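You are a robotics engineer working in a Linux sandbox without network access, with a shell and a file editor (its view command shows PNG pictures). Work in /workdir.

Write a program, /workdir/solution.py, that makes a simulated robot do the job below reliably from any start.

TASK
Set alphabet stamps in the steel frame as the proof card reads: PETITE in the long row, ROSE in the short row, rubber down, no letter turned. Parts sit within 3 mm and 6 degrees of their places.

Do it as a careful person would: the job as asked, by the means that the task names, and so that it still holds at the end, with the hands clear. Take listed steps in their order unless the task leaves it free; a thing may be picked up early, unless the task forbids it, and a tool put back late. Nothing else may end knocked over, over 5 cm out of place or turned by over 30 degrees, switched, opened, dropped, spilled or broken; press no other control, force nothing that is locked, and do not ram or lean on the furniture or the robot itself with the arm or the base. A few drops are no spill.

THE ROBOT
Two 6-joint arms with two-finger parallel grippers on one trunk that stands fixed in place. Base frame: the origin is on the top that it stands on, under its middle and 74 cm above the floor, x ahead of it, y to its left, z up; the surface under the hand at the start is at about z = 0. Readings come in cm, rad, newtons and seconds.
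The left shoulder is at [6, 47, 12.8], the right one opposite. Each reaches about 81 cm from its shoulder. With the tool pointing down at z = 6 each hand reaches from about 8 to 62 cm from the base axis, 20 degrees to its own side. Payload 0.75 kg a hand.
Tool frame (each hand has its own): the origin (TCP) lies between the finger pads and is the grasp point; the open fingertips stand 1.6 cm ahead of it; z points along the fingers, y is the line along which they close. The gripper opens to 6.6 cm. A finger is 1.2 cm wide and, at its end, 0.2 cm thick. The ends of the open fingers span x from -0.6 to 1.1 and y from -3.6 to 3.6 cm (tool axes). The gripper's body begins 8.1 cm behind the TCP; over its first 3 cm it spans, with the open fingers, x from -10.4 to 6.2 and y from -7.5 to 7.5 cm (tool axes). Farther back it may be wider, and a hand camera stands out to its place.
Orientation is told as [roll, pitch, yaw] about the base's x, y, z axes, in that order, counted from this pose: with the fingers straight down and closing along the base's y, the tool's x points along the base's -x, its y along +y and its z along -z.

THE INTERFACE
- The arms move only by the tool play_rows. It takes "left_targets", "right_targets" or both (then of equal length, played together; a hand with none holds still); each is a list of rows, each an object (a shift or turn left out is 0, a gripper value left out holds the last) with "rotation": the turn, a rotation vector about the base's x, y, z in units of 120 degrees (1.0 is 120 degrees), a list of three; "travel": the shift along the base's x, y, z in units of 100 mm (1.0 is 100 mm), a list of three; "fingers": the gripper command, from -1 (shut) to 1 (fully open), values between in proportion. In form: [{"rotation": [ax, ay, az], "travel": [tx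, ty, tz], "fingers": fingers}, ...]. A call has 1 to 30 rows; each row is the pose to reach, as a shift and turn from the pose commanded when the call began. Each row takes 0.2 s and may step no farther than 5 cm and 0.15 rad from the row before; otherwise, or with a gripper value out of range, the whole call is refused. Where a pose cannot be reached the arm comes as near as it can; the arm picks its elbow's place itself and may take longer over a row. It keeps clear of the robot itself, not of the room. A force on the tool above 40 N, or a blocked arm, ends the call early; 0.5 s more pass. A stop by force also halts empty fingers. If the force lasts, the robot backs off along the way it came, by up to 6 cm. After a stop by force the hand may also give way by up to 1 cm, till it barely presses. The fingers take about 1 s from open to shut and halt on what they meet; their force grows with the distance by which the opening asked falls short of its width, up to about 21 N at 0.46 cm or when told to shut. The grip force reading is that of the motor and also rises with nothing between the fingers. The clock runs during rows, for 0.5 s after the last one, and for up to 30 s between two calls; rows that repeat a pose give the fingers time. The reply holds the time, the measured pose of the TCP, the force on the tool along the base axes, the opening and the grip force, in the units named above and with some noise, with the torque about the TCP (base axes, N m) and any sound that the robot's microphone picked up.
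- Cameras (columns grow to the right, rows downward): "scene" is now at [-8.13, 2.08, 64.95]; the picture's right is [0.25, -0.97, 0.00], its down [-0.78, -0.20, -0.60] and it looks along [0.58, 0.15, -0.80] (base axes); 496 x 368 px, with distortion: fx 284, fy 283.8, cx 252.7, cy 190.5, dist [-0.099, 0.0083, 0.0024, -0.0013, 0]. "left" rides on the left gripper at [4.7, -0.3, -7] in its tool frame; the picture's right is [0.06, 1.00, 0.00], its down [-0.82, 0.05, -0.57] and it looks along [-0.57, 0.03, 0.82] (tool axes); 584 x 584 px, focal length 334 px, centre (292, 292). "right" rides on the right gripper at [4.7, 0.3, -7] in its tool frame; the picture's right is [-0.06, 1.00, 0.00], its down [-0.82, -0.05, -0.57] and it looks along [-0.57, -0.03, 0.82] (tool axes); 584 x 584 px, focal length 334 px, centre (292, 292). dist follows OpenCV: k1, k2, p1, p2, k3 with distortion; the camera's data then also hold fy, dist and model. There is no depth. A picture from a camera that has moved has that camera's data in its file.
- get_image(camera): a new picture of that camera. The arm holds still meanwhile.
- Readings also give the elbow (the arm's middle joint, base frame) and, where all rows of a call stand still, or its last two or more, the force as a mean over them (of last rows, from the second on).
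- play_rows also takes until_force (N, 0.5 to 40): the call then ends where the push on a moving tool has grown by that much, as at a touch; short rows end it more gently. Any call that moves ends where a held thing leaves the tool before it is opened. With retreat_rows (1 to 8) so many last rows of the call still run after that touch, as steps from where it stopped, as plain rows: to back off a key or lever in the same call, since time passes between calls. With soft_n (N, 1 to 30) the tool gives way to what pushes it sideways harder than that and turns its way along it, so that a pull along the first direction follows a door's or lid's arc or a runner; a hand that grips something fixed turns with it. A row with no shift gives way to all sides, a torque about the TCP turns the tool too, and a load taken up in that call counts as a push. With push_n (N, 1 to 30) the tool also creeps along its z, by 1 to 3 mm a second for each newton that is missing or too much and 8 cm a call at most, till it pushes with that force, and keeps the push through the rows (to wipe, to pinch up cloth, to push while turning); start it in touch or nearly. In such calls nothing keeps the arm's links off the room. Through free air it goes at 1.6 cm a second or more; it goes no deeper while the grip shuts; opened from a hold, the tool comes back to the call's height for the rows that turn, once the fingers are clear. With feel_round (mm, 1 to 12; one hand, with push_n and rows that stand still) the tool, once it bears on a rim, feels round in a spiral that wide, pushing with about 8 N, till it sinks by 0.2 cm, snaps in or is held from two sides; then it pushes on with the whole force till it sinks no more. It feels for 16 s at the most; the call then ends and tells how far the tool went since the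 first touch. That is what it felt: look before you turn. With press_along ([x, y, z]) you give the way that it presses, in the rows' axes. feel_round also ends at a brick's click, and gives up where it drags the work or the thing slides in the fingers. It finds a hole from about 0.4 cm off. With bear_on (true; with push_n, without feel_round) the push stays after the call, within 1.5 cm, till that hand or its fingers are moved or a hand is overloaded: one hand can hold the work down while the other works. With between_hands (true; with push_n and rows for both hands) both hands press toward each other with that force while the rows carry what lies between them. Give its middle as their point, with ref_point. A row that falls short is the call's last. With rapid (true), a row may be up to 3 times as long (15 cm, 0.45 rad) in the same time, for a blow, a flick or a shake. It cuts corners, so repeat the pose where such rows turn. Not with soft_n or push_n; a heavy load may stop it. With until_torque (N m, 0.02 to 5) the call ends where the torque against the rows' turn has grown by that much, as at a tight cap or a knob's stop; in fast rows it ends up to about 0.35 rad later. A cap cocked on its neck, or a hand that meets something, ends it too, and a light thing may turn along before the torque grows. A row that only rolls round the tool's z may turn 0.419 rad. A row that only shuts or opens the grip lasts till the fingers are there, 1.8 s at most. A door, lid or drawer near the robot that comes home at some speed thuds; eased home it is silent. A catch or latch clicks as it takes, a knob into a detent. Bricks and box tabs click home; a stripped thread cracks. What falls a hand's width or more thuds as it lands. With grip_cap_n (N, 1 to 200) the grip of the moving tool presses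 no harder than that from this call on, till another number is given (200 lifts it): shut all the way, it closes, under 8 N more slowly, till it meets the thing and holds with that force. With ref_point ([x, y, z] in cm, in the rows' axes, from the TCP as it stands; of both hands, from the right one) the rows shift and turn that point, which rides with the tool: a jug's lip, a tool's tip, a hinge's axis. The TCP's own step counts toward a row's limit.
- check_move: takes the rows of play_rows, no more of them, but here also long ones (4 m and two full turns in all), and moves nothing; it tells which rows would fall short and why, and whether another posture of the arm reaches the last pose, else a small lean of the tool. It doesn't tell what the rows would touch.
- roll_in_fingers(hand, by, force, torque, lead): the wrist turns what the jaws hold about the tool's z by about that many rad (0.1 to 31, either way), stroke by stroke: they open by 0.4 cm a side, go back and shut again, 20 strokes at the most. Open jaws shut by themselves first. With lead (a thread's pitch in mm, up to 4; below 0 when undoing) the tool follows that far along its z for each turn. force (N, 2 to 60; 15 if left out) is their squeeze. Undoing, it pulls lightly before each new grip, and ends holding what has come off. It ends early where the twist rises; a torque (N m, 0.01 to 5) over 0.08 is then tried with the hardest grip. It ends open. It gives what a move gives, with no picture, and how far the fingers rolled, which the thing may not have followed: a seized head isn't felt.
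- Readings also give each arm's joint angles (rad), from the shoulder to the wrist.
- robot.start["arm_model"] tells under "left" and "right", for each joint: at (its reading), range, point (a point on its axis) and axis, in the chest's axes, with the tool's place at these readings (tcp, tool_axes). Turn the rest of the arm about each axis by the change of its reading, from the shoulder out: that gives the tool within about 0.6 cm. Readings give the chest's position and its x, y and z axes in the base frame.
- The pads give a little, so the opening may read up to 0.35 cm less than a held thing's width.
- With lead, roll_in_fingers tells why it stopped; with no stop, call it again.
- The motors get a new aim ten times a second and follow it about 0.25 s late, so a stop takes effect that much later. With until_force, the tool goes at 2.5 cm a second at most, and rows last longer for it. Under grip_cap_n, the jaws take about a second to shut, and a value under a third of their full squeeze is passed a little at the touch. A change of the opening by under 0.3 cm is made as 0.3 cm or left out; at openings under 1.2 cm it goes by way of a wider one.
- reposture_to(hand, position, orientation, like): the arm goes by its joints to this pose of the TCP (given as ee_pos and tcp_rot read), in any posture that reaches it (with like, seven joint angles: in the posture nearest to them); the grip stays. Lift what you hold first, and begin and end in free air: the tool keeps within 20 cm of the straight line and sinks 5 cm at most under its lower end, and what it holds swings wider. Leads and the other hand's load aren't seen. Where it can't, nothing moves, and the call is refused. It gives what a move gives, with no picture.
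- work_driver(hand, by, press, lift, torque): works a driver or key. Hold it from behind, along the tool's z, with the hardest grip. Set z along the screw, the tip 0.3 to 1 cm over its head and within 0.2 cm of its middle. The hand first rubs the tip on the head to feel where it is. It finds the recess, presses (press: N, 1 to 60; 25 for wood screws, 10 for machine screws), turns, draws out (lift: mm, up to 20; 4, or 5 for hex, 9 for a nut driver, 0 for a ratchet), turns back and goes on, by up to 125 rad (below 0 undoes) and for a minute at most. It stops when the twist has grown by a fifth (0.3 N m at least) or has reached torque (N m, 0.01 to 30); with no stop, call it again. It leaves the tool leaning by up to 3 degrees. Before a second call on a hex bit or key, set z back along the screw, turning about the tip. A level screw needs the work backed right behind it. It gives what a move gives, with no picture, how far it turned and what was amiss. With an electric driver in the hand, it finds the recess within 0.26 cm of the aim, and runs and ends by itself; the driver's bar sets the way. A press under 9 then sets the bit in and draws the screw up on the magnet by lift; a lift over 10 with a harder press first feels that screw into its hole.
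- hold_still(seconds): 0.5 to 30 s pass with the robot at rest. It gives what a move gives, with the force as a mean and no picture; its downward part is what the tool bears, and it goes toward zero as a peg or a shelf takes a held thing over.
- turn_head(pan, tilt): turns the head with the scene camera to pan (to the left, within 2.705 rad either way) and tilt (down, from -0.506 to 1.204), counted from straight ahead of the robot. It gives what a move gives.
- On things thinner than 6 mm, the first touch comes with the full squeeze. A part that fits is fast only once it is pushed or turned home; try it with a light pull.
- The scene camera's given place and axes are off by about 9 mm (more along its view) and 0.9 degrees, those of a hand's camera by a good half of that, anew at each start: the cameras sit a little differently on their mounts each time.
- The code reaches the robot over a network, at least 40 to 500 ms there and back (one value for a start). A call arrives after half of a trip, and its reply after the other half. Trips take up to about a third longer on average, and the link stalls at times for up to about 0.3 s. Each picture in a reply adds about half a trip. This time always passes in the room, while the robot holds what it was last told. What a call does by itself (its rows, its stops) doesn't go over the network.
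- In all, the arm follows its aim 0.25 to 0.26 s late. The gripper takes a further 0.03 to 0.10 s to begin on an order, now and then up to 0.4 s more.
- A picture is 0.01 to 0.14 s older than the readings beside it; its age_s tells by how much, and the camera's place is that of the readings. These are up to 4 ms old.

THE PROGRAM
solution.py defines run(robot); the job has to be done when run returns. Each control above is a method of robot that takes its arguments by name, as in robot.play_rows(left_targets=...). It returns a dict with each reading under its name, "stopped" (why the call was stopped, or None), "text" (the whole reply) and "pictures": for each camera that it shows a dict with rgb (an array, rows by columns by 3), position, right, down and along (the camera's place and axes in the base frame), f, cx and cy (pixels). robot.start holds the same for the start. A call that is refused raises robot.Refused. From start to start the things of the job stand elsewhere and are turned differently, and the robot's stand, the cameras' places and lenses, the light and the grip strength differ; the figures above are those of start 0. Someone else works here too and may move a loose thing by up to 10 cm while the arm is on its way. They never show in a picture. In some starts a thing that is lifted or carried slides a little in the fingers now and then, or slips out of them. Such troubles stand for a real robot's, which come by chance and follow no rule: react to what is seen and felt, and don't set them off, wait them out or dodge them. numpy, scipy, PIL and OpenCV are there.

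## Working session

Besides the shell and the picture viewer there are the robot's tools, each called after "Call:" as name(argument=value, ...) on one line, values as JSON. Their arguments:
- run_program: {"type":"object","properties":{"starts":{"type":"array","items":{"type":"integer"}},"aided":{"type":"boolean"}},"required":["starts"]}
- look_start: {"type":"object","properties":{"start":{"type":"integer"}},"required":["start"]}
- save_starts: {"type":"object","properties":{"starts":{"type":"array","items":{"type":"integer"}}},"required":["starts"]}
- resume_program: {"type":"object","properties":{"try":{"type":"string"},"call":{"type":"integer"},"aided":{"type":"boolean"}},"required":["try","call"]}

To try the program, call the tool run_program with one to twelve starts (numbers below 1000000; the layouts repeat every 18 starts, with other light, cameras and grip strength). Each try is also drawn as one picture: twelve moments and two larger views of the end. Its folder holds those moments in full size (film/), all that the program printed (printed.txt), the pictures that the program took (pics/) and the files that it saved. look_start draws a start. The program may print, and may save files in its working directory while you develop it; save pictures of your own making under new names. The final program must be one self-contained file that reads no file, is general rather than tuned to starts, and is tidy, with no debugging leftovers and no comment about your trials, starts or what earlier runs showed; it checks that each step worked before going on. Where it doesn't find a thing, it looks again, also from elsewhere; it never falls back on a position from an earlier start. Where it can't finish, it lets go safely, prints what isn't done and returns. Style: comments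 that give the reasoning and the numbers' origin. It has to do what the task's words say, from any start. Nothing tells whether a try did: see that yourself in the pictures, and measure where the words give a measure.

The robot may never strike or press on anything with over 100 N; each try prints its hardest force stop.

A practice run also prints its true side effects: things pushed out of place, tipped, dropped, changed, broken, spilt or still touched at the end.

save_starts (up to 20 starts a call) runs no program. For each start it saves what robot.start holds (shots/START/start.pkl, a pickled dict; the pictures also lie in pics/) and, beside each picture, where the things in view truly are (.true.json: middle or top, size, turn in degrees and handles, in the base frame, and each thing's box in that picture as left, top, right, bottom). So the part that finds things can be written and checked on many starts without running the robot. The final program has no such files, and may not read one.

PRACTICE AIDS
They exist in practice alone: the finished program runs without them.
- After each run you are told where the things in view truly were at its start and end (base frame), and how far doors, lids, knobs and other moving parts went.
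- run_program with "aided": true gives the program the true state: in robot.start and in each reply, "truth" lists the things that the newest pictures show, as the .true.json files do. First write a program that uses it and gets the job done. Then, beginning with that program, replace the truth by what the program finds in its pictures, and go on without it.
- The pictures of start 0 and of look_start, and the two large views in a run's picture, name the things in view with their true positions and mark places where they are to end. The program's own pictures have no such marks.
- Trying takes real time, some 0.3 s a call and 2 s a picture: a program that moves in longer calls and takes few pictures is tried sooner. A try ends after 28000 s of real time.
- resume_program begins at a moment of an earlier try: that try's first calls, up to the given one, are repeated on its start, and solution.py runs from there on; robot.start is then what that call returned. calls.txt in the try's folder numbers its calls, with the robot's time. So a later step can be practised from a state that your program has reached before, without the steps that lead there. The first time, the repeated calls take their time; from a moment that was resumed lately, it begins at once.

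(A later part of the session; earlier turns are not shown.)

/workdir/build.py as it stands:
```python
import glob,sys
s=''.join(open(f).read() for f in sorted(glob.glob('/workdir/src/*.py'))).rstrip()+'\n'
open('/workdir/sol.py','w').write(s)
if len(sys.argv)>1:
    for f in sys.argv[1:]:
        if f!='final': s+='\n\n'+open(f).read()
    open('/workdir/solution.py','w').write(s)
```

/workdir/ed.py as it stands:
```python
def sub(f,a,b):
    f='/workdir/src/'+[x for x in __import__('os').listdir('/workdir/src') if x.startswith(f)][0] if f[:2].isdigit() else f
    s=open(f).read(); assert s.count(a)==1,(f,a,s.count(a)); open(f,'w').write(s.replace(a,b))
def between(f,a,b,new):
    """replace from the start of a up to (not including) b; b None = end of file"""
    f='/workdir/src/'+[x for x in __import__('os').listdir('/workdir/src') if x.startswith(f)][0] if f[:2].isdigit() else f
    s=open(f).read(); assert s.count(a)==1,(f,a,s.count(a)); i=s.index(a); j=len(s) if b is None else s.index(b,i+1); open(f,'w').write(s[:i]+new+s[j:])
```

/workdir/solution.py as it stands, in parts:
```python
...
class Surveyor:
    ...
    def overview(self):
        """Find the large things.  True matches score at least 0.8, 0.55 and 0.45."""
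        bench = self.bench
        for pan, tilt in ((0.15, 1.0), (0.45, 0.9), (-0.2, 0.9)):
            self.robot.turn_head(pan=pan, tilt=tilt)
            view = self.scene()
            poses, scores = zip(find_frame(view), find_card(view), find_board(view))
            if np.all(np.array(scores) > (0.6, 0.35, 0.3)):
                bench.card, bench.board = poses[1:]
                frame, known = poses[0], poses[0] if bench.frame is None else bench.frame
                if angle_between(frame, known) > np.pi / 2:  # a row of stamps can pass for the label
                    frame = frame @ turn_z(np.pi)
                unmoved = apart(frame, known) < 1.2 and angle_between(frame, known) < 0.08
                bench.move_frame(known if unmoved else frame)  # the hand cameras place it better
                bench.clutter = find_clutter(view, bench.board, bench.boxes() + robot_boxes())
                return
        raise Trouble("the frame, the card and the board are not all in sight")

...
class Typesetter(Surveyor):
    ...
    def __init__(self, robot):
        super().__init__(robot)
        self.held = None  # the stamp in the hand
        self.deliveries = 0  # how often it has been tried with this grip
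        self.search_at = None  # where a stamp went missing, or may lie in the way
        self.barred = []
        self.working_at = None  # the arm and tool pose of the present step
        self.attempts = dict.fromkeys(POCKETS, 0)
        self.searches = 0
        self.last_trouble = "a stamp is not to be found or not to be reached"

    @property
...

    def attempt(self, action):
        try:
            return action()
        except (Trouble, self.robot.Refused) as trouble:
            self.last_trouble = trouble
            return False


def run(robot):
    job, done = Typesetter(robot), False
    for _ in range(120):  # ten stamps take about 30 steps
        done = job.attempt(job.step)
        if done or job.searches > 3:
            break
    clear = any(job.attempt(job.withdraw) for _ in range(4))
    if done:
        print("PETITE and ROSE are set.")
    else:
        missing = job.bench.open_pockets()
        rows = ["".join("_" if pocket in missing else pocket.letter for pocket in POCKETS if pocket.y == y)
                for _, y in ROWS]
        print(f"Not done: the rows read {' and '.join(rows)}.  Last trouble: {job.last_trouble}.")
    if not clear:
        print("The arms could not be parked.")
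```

Call:
run_program(starts=[189,190,191,192,193,194,195,196,197])

```text
start 189: the program ran to its end; ended at 499 s after 472 calls; force stops 0; side effects: none; picture: runs/024_start189/film.png
truly, at the start (base frame, cm): steel stamp frame middle [29.4, 7.0, 1.8], turned -90.0 degrees; letter p stamp middle [46.8, 23.8, 2.9], turned 75.0 degrees; letter e stamp middle [20.9, 20.4, 2.9], turned 46.0 degrees; letter t stamp middle [40.8, 36.7, 2.9], turned -116.0 degrees; letter i stamp middle [44.9, -11.4, 2.9], turned 137.0 degrees; letter t stamp middle [45.6, 32.0, 2.9], turned 81.0 degrees; letter e stamp middle [30.9, -18.3, 2.9], turned 82.0 degrees; letter r stamp middle [25.2, 37.5, 2.9], turned -155.0 degrees; letter o stamp middle [7.7, -16.0, 2.3], turned 41.0 degrees; letter s stamp middle [40.9, 24.4, 2.9], turned 95.0 degrees; letter e stamp middle [45.0, -17.1, 2.9], turned -140.0 degrees; green craft board middle [35.0, 7.0, 0.3], turned -90.0 degrees; proof card middle [45.1, 7.0, 6.8], turned -90.0 degrees; letter c stamp middle [32.0, -8.0, 2.9], turned 170.0 degrees; letter l stamp middle [26.0, 22.0, 2.9], turned 7.0 degrees; letter q stamp middle [26.0, -14.0, 2.9], turned 89.0 degrees
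truly, at the end (base frame, cm): steel stamp frame middle [29.4, 7.0, 1.8], turned -90.0 degrees; letter p stamp middle [32.9, 13.5, 3.7], turned -90.0 degrees; letter e stamp middle [32.9, 10.9, 3.7], turned -90.0 degrees; letter t stamp middle [32.9, 3.1, 3.7], turned -90.0 degrees; letter i stamp middle [32.9, 5.7, 3.7], turned -90.0 degrees; letter t stamp middle [32.9, 8.3, 3.7], turned -90.0 degrees; letter e stamp middle [32.9, 0.5, 3.7], turned -90.0 degrees; letter r stamp middle [27.1, 10.9, 3.7], turned -90.0 degrees; letter o stamp middle [27.1, 8.3, 3.7], turned -90.0 degrees; letter s stamp middle [27.1, 5.7, 3.7], turned -90.0 degrees; letter e stamp middle [27.1, 3.1, 3.7], turned -90.0 degrees; keepsake box middle [34.5, -55.0, 2.4], turned -90.0 degrees; letter f stamp middle [32.0, 28.0, 2.9], turned 84.0 degrees; letter b stamp middle [26.0, 28.0, 2.9], turned 81.0 degrees; letter l stamp middle [26.0, 22.0, 2.9], turned 7.0 degrees; keepsake lid middle [59.0, -55.0, 1.9], turned -90.0 degrees
PETITE and ROSE are set.

start 190: the program ran to its end; ended at 521 s after 503 calls; force stops 0; side effects: none; picture: runs/024_start190/film.png
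truly, at the start (base frame, cm): steel stamp frame middle [29.4, 7.0, 1.8], turned -90.0 degrees; letter p stamp middle [39.1, 21.8, 2.9], turned 90.0 degrees; letter e stamp middle [16.0, -11.4, 1.1], turned -125.0 degrees; letter t stamp middle [30.9, 35.6, 2.9], turned 148.0 degrees; letter i stamp middle [41.3, -12.8, 2.9], turned 52.0 degrees; letter t stamp middle [32.3, 40.0, 2.9], turned -40.0 degrees; letter e stamp middle [43.0, -20.0, 2.9], turned 47.0 degrees; letter r stamp middle [14.6, 31.2, 2.3], turned 169.0 degrees; letter o stamp middle [8.2, -14.2, 2.3], turned 74.0 degrees; letter s stamp middle [43.1, 27.8, 2.9], turned -20.0 degrees; letter e stamp middle [34.3, -22.3, 2.9], turned -135.0 degrees; napkin middle [54.9, 68.5, 2.5], its own corners [[58.0, 77.7, 0.2], [52.7, 71.9, 1.0], [56.8, 56.8, 0.0], [61.9, 59.4, 4.8]], 18% lying open; letter q stamp middle [26.0, -14.0, 2.9], turned 89.0 degrees; letter c stamp middle [32.0, -8.0, 2.9], turned 170.0 degrees; keepsake box middle [34.5, -55.0, 2.4], turned -90.0 degrees; letter f stamp middle [32.0, 28.0, 2.9], turned 84.0 degrees
truly, at the end (base frame, cm): steel stamp frame middle [29.4, 7.0, 1.8], turned -90.0 degrees; letter p stamp middle [32.9, 13.5, 3.7], turned -90.0 degrees; letter e stamp middle [27.1, 3.1, 3.7], turned -90.0 degrees; letter t stamp middle [32.9, 8.3, 3.7], turned -90.0 degrees; letter i stamp middle [32.9, 5.7, 3.7], turned -90.0 degrees; letter t stamp middle [32.9, 3.1, 3.7], turned -90.0 degrees; letter e stamp middle [32.9, 0.5, 3.7], turned -90.0 degrees; letter r stamp middle [27.1, 10.9, 3.7], turned -90.0 degrees; letter o stamp middle [27.1, 8.3, 3.7], turned -90.0 degrees; letter s stamp middle [27.1, 5.7, 3.7], turned -90.0 degrees; letter e stamp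 middle [32.9, 10.9, 3.7], turned -90.0 degrees; keepsake box middle [34.5, -55.0, 2.4], turned -90.0 degrees; letter f stamp middle [32.0, 28.0, 2.9], turned 84.0 degrees; letter b stamp middle [26.0, 28.0, 2.9], turned 81.0 degrees; letter l stamp middle [26.0, 22.0, 2.9], turned 7.0 degrees; keepsake lid middle [59.0, -55.0, 1.9], turned -90.0 degrees
PETITE and ROSE are set.

start 191: the program ran to its end; ended at 630 s after 499 calls; force stops 0; side effects: none; picture: runs/024_start191/film.png
truly, at the start (base frame, cm): steel stamp frame middle [29.4, 17.0, 1.8], turned -90.0 degrees; letter p stamp middle [41.0, 30.9, 2.9], turned -159.0 degrees; letter e stamp middle [37.2, -19.7, 2.9], turned -179.0 degrees; letter t stamp middle [42.4, 47.7, 2.9], turned 157.0 degrees; letter i stamp middle [39.0, -2.3, 2.9], turned 76.0 degrees; letter t stamp middle [29.7, 50.8, 2.9], turned -169.0 degrees; letter e stamp middle [32.7, -16.5, 2.9], turned 115.0 degrees; letter r stamp middle [23.9, 50.9, 2.9], turned -28.0 degrees; letter o stamp middle [17.4, -10.9, 1.1], turned 108.0 degrees; letter s stamp middle [44.9, 38.1, 2.9], turned 27.0 degrees; letter e stamp middle [42.3, -12.5, 2.9], turned -75.0 degrees; letter c stamp middle [32.0, 2.0, 2.9], turned 170.0 degrees; proof card middle [45.1, 17.0, 6.8], turned -90.0 degrees; green craft board middle [35.0, 17.0, 0.3], turned -90.0 degrees; letter q stamp middle [26.0, -4.0, 2.9], turned 89.0 degrees; letter l stamp middle [26.0, 32.0, 2.9], turned 7.0 degrees
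truly, at the end (base frame, cm): steel stamp frame middle [29.4, 17.0, 1.8], turned -90.0 degrees; letter p stamp middle [32.9, 23.5, 3.7], turned -89.0 degrees; letter e stamp middle [27.1, 13.2, 3.7], turned -90.0 degrees; letter t stamp middle [32.9, 18.3, 3.7], turned -90.0 degrees; letter i stamp middle [32.9, 15.7, 3.7], turned -90.0 degrees; letter t stamp middle [32.9, 13.1, 3.7], turned -90.0 degrees; letter e stamp middle [32.9, 20.9, 3.7], turned -90.0 degrees; letter r stamp middle [27.1, 20.9, 3.7], turned -90.0 degrees; letter o stamp middle [27.1, 18.3, 3.7], turned -90.0 degrees; letter s stamp middle [27.1, 15.7, 3.7], turned -90.0 degrees; letter e stamp middle [32.9, 10.6, 3.7], turned -90.0 degrees; keepsake box middle [34.5, -45.0, 2.4], turned -90.0 degrees; letter f stamp middle [32.0, 38.0, 2.9], turned 84.0 degrees; letter b stamp middle [26.0, 38.0, 2.9], turned 81.0 degrees; letter l stamp middle [26.0, 32.0, 2.9], turned 7.0 degrees; keepsake lid middle [59.0, -45.0, 1.9], turned -90.0 degrees
PETITE and ROSE are set.

start 192: the program ran to its end; ended at 978 s after 629 calls; force stops 0; side effects: none; picture: runs/024_start192/film.png
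truly, at the start (base frame, cm): steel stamp frame middle [29.4, 17.0, 1.8], turned -90.0 degrees; letter p stamp middle [38.0, 32.0, 2.9], turned 90.0 degrees; letter e stamp middle [42.9, -16.5, 2.9], turned -79.0 degrees; letter t stamp middle [36.2, 47.5, 2.9], turned 24.0 degrees; letter i stamp middle [35.9, -3.7, 2.9], turned 96.0 degrees; letter t stamp middle [41.2, 46.3, 2.9], turned 107.0 degrees; letter e stamp middle [37.2, -16.7, 2.9], turned -8.0 degrees; letter r stamp middle [17.6, 39.2, 1.1], turned -76.0 degrees; letter o stamp middle [21.2, -6.0, 2.9], turned 109.0 degrees; letter s stamp middle [44.3, 38.7, 2.9], turned -30.0 degrees; letter e stamp middle [43.8, -12.1, 2.9], turned 13.0 degrees; letter c stamp middle [32.0, 2.0, 2.9], turned 170.0 degrees; green craft board middle [35.0, 17.0, 0.3], turned -90.0 degrees; proof card middle [45.1, 17.0, 6.8], turned -90.0 degrees; letter q stamp middle [26.0, -4.0, 2.9], turned 89.0 degrees; letter l stamp middle [26.0, 32.0, 2.9], turned 7.0 degrees
truly, at the end (base frame, cm): steel stamp frame middle [29.4, 17.0, 1.8], turned -90.0 degrees; letter p stamp middle [32.9, 23.5, 3.7], turned -90.0 degrees; letter e stamp middle [32.9, 10.5, 3.7], turned -89.0 degrees; letter t stamp middle [32.9, 18.3, 3.7], turned -90.0 degrees; letter i stamp middle [32.9, 15.7, 3.7], turned -90.0 degrees; letter t stamp middle [32.9, 13.1, 3.7], turned -90.0 degrees; letter e stamp middle [32.9, 20.9, 3.7], turned -90.0 degrees; letter r stamp middle [27.1, 20.9, 3.7], turned -90.0 degrees; letter o stamp middle [27.1, 18.3, 3.7], turned -90.0 degrees; letter s stamp middle [27.1, 15.7, 3.7], turned -90.0 degrees; letter e stamp middle [27.1, 13.1, 3.7], turned -90.0 degrees; keepsake box middle [34.5, -45.0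, 2.4], turned -90.0 degrees; letter f stamp middle [32.0, 38.0, 2.9], turned 84.0 degrees; letter b stamp middle [26.0, 38.0, 2.9], turned 81.0 degrees; letter l stamp middle [26.0, 32.0, 2.9], turned 7.0 degrees; keepsake lid middle [59.0, -45.0, 1.9], turned -90.0 degrees
PETITE and ROSE are set.

start 193: the program ran to its end; ended at 587 s after 507 calls; force stops 0; side effects: none; picture: runs/024_start193/film.png
truly, at the start (base frame, cm): steel stamp frame middle [28.5, 4.3, 1.8], turned -4.0 degrees; letter p stamp middle [46.3, 27.2, 2.9], turned -1.0 degrees; letter e stamp middle [46.6, -24.9, 2.9], turned 80.0 degrees; letter t stamp middle [44.7, 32.2, 2.9], turned 57.0 degrees; letter i stamp middle [43.6, -9.1, 2.9], turned -116.0 degrees; letter t stamp middle [31.2, 41.5, 2.9], turned 7.0 degrees; letter e stamp middle [30.9, -12.2, 2.9], turned -90.0 degrees; letter r stamp middle [14.1, 31.0, 2.3], turned 27.0 degrees; letter o stamp middle [24.7, -26.1, 2.9], turned 8.0 degrees; letter s stamp middle [42.7, 25.1, 2.9], turned 78.0 degrees; letter e stamp middle [38.1, -15.0, 2.9], turned 99.0 degrees; proof card middle [45.1, 7.0, 6.8], turned -90.0 degrees; green craft board middle [35.0, 7.0, 0.3], turned -90.0 degrees; letter c stamp middle [32.0, -8.0, 2.9], turned 170.0 degrees; letter q stamp middle [26.0, -14.0, 2.9], turned 89.0 degrees; letter l stamp middle [26.0, 22.0, 2.9], turned 7.0 degrees
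truly, at the end (base frame, cm): steel stamp frame middle [28.5, 4.3, 1.8], turned -4.0 degrees; letter p stamp middle [22.2, 8.2, 3.7], turned -4.0 degrees; letter e stamp middle [24.8, 8.0, 3.7], turned -4.0 degrees; letter t stamp middle [27.4, 7.9, 3.7], turned -4.0 degrees; letter i stamp middle [30.0, 7.7, 3.7], turned -4.0 degrees; letter t stamp middle [32.6, 7.5, 3.7], turned -4.0 degrees; letter e stamp middle [35.2, 7.3, 3.7], turned -4.0 degrees; letter r stamp middle [24.4, 2.3, 3.7], turned -5.0 degrees; letter o stamp middle [27.0, 2.1, 3.7], turned -3.0 degrees; letter s stamp middle [29.6, 1.9, 3.7], turned -4.0 degrees; letter e stamp middle [32.2, 1.8, 3.7], turned -4.0 degrees; keepsake box middle [34.5, -55.0, 2.4], turned -90.0 degrees; letter f stamp middle [32.0, 28.0, 2.9], turned 84.0 degrees; letter b stamp middle [26.0, 28.0, 2.9], turned 81.0 degrees; letter l stamp middle [26.0, 22.0, 2.9], turned 7.0 degrees; keepsake lid middle [59.0, -55.0, 1.9], turned -90.0 degrees
PETITE and ROSE are set.

start 194: the program ran to its end; ended at 595 s after 504 calls; force stops 0; side effects: none; picture: runs/024_start194/film.png
truly, at the start (base frame, cm): steel stamp frame middle [29.4, 17.0, 1.8], turned -90.0 degrees; letter p stamp middle [40.4, 35.5, 2.9], turned -72.0 degrees; letter e stamp middle [20.7, -1.1, 2.9], turned 172.0 degrees; letter t stamp middle [30.6, 47.7, 2.9], turned 153.0 degrees; letter i stamp middle [40.0, -2.1, 2.9], turned 85.0 degrees; letter t stamp middle [45.9, 43.2, 2.9], turned -26.0 degrees; letter e stamp middle [45.5, -5.6, 2.9], turned -112.0 degrees; letter r stamp middle [20.9, 43.9, 2.9], turned -128.0 degrees; letter o stamp middle [16.6, -8.7, 1.1], turned 73.0 degrees; letter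 s stamp middle [46.2, 34.1, 2.9], turned 41.0 degrees; letter e stamp middle [37.7, -12.0, 2.9], turned -16.0 degrees; letter q stamp middle [26.0, -4.0, 2.9], turned 89.0 degrees; letter c stamp middle [32.0, 2.0, 2.9], turned 170.0 degrees; green craft board middle [35.0, 17.0, 0.3], turned -90.0 degrees; proof card middle [45.1, 17.0, 6.8], turned -90.0 degrees; letter l stamp middle [26.0, 32.0, 2.9], turned 7.0 degrees
truly, at the end (base frame, cm): steel stamp frame middle [29.4, 17.0, 1.8], turned -90.0 degrees; letter p stamp middle [32.9, 23.5, 3.7], turned -90.0 degrees; letter e stamp middle [32.9, 20.9, 3.7], turned -90.0 degrees; letter t stamp middle [32.9, 18.3, 3.7], turned -90.0 degrees; letter i stamp middle [32.9, 15.7, 3.7], turned -89.0 degrees; letter t stamp middle [32.9, 13.1, 3.7], turned -90.0 degrees; letter e stamp middle [27.1, 13.1, 3.7], turned -90.0 degrees; letter r stamp middle [27.1, 20.9, 3.7], turned -90.0 degrees; letter o stamp middle [27.1, 18.3, 3.7], turned -90.0 degrees; letter s stamp middle [27.1, 15.7, 3.7], turned -90.0 degrees; letter e stamp middle [32.9, 10.5, 3.7], turned -90.0 degrees; keepsake box middle [34.5, -45.0, 2.4], turned -90.0 degrees; letter f stamp middle [32.0, 38.0, 2.9], turned 84.0 degrees; letter b stamp middle [26.0, 38.0, 2.9], turned 81.0 degrees; letter l stamp middle [26.0, 32.0, 2.9], turned 7.0 degrees; keepsake lid middle [59.0, -45.0, 1.9], turned -90.0 degrees
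PETITE and ROSE are set.

start 195: the program ran to its end; ended at 592 s after 457 calls; force stops 0; side effects: none; picture: runs/024_start195/film.png
truly, at the start (base frame, cm): steel stamp frame middle [29.4, 12.0, 1.8], turned -90.0 degrees; letter p stamp middle [45.7, 33.6, 2.9], turned 156.0 degrees; letter e stamp middle [46.2, -18.6, 2.9], turned 96.0 degrees; letter t stamp middle [39.9, 45.6, 2.9], turned -124.0 degrees; letter i stamp middle [39.7, -1.9, 2.9], turned 2.0 degrees; letter t stamp middle [29.2, 48.4, 2.9], turned -32.0 degrees; letter e stamp middle [38.4, -21.9, 2.9], turned -20.0 degrees; letter r stamp middle [23.5, 42.2, 2.9], turned -28.0 degrees; letter o stamp middle [17.4, -15.4, 1.1], turned 108.0 degrees; letter s stamp middle [40.3, 31.2, 2.9], turned 16.0 degrees; letter e stamp middle [26.0, -1.8, 2.9], turned -20.0 degrees; proof card middle [45.1, 12.0, 6.8], turned -90.0 degrees; green craft board middle [35.0, 12.0, 0.3], turned -90.0 degrees; letter q stamp middle [26.0, -9.0, 2.9], turned 89.0 degrees; letter c stamp middle [32.0, -3.0, 2.9], turned 170.0 degrees; letter l stamp middle [26.0, 27.0, 2.9], turned 7.0 degrees
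truly, at the end (base frame, cm): steel stamp frame middle [29.4, 12.0, 1.8], turned -90.0 degrees; letter p stamp middle [32.9, 18.5, 3.7], turned -90.0 degrees; letter e stamp middle [27.1, 8.1, 3.7], turned -90.0 degrees; letter t stamp middle [32.9, 13.3, 3.7], turned -90.0 degrees; letter i stamp middle [32.9, 10.7, 3.7], turned -90.0 degrees; letter t stamp middle [32.9, 8.1, 3.7], turned -90.0 degrees; letter e stamp middle [32.9, 5.5, 3.7], turned -90.0 degrees; letter r stamp middle [27.1, 15.9, 3.7], turned -90.0 degrees; letter o stamp middle [27.1, 13.3, 3.7], turned -91.0 degrees; letter s stamp middle [27.1, 10.7, 3.7], turned -90.0 degrees; letter e stamp middle [32.9, 15.9, 3.7], turned -90.0 degrees; keepsake box middle [34.5, -50.0, 2.4], turned -90.0 degrees; letter f stamp middle [32.0, 33.0, 2.9], turned 84.0 degrees; letter b stamp middle [26.0, 33.0, 2.9], turned 81.0 degrees; letter l stamp middle [26.0, 27.0, 2.9], turned 7.0 degrees; keepsake lid middle [59.0, -50.0, 1.9], turned -90.0 degrees
PETITE and ROSE are set.

start 196: the program ran to its end; ended at 654 s after 537 calls; force stops 0; side effects: none; picture: runs/024_start196/film.png
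truly, at the start (base frame, cm): steel stamp frame middle [29.4, 7.0, 1.8], turned -90.0 degrees; letter p stamp middle [40.4, 24.2, 2.9], turned 107.0 degrees; letter e stamp middle [33.9, 19.9, 2.9], turned 126.0 degrees; letter t stamp middle [42.8, 32.5, 2.9], turned -123.0 degrees; letter i stamp middle [36.8, -11.2, 2.9], turned 35.0 degrees; letter t stamp middle [16.6, 23.2, 1.1], turned 93.0 degrees; letter e stamp middle [34.0, -25.8, 2.9], turned 40.0 degrees; letter r stamp middle [16.9, 37.1, 2.3], turned 59.0 degrees; letter o stamp middle [22.6, -21.6, 2.9], turned 36.0 degrees; letter s stamp middle [38.0, 28.0, 2.9], turned -90.0 degrees; letter e stamp middle [44.4, -22.3, 2.9], turned -69.0 degrees; proof card middle [45.1, 7.0, 6.8], turned -90.0 degrees; green craft board middle [35.0, 7.0, 0.3], turned -90.0 degrees; letter c stamp middle [32.0, -8.0, 2.9], turned 170.0 degrees; letter q stamp middle [26.0, -14.0, 2.9], turned 89.0 degrees; letter l stamp middle [26.0, 22.0, 2.9], turned 7.0 degrees
truly, at the end (base frame, cm): steel stamp frame middle [29.4, 7.0, 1.8], turned -90.0 degrees; letter p stamp middle [32.9, 13.5, 3.7], turned -90.0 degrees; letter e stamp middle [32.9, 10.9, 3.7], turned -90.0 degrees; letter t stamp middle [32.9, 8.3, 3.7], turned -90.0 degrees; letter i stamp middle [32.9, 5.7, 3.7], turned -90.0 degrees; letter t stamp middle [32.9, 3.1, 3.7], turned -90.0 degrees; letter e stamp middle [27.1, 3.1, 3.7], turned -90.0 degrees; letter r stamp middle [27.1, 10.9, 3.7], turned -90.0 degrees; letter o stamp middle [27.1, 8.3, 3.7], turned -90.0 degrees; letter s stamp middle [27.1, 5.7, 3.7], turned -90.0 degrees; letter e stamp middle [32.9, 0.5, 3.7], turned -90.0 degrees; keepsake box middle [34.5, -55.0, 2.4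], turned -90.0 degrees; letter f stamp middle [32.0, 28.0, 2.9], turned 84.0 degrees; letter b stamp middle [26.0, 28.0, 2.9], turned 81.0 degrees; letter l stamp middle [26.0, 22.0, 2.9], turned 7.0 degrees; keepsake lid middle [59.0, -55.0, 1.9], turned -90.0 degrees
PETITE and ROSE are set.

start 197: the program ran to its end; ended at 558 s after 421 calls; force stops 0; side effects: none; picture: runs/024_start197/film.png
truly, at the start (base frame, cm): steel stamp frame middle [29.4, 17.0, 1.8], turned -90.0 degrees; letter p stamp middle [40.0, 31.8, 2.9], turned -62.0 degrees; letter e stamp middle [21.5, -3.9, 2.9], turned -149.0 degrees; letter t stamp middle [38.9, 51.6, 2.9], turned -39.0 degrees; letter i stamp middle [44.9, 1.9, 2.9], turned -176.0 degrees; letter t stamp middle [41.3, 47.4, 2.9], turned 76.0 degrees; letter e stamp middle [32.3, -2.4, 2.9], turned -28.0 degrees; letter r stamp middle [24.1, 51.8, 2.9], turned 29.0 degrees; letter o stamp middle [21.6, -11.5, 2.9], turned -138.0 degrees; letter s stamp middle [36.4, 38.4, 2.9], turned -11.0 degrees; letter e stamp middle [35.3, -16.0, 2.9], turned 9.0 degrees; green craft board middle [35.0, 17.0, 0.3], turned -90.0 degrees; letter c stamp middle [32.0, 2.0, 2.9], turned 170.0 degrees; proof card middle [45.1, 17.0, 6.8], turned -90.0 degrees; letter l stamp middle [26.0, 32.0, 2.9], turned 7.0 degrees; letter q stamp middle [26.0, -4.0, 2.9], turned 89.0 degrees
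truly, at the end (base frame, cm): steel stamp frame middle [29.4, 17.0, 1.8], turned -90.0 degrees; letter p stamp middle [32.9, 23.5, 3.7], turned -90.0 degrees; letter e stamp middle [32.9, 20.9, 3.7], turned -90.0 degrees; letter t stamp middle [32.9, 18.3, 3.7], turned -90.0 degrees; letter i stamp middle [32.9, 15.7, 3.7], turned -90.0 degrees; letter t stamp middle [32.9, 13.1, 3.7], turned -90.0 degrees; letter e stamp middle [32.9, 10.5, 3.7], turned -90.0 degrees; letter r stamp middle [27.1, 20.9, 3.7], turned -90.0 degrees; letter o stamp middle [27.1, 18.3, 3.7], turned -90.0 degrees; letter s stamp middle [27.1, 15.7, 3.7], turned -90.0 degrees; letter e stamp middle [27.1, 13.1, 3.7], turned -90.0 degrees; keepsake box middle [34.5, -45.0, 2.4], turned -90.0 degrees; letter f stamp middle [32.0, 38.0, 2.9], turned 84.0 degrees; letter b stamp middle [26.0, 38.0, 2.9], turned 81.0 degrees; letter l stamp middle [26.0, 32.0, 2.9], turned 7.0 degrees; keepsake lid middle [59.0, -45.0, 1.9], turned -90.0 degrees
PETITE and ROSE are set.
```

```bash
cd /workdir; cp solution.py keep/solution_024.py; python3 - <<'EOF'
from ed import *
sub('90','True matches score at least 0.8, 0.55 and 0.45.','True matches score at least 0.75, 0.55 and 0.45.')
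sub('95','''        self.last_trouble = "a stamp is not to be found or not to be reached"
''','')
sub('95','''    def attempt(self, action):
''','''    def attempt(self, action):
        """A step that fails is reported; the next one is chosen from how things then stand."""
''')
sub('95','''            self.last_trouble = trouble
''','''            print(f"Setback: {trouble}.")
''')
sub('95','''print(f"Not done: the rows read {' and '.join(rows)}.  Last trouble: {job.last_trouble}.")''','''print(f"Not done: the rows read {' and '.join(rows)}; the other stamps could not be found or set.")''')
EOF
python3 build.py final && python3 -c "import solution" && awk 'length>120' solution.py | wc -l && tail -32 solution.py
```

```text
0
        """Put down what is held and get both hands clear.  Returns True when that is done."""
        self.recover()
        if self.held:
            self.put_aside(self.holder)
        self.make_way(None)
        return True

    def attempt(self, action):
        """A step that fails is reported; the next one is chosen from how things then stand."""
        try:
            return action()
        except (Trouble, self.robot.Refused) as trouble:
            print(f"Setback: {trouble}.")
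            return False


def run(robot):
    job, done = Typesetter(robot), False
    for _ in range(120):  # ten stamps take about 30 steps
        done = job.attempt(job.step)
        if done or job.searches > 3:
            break
    clear = any(job.attempt(job.withdraw) for _ in range(4))
    if done:
        print("PETITE and ROSE are set.")
    else:
        missing = job.bench.open_pockets()
        rows = ["".join("_" if pocket in missing else pocket.letter for pocket in POCKETS if pocket.y == y)
                for _, y in ROWS]
        print(f"Not done: the rows read {' and '.join(rows)}; the other stamps could not be found or set.")
    if not clear:
        print("The arms could not be parked.")
```

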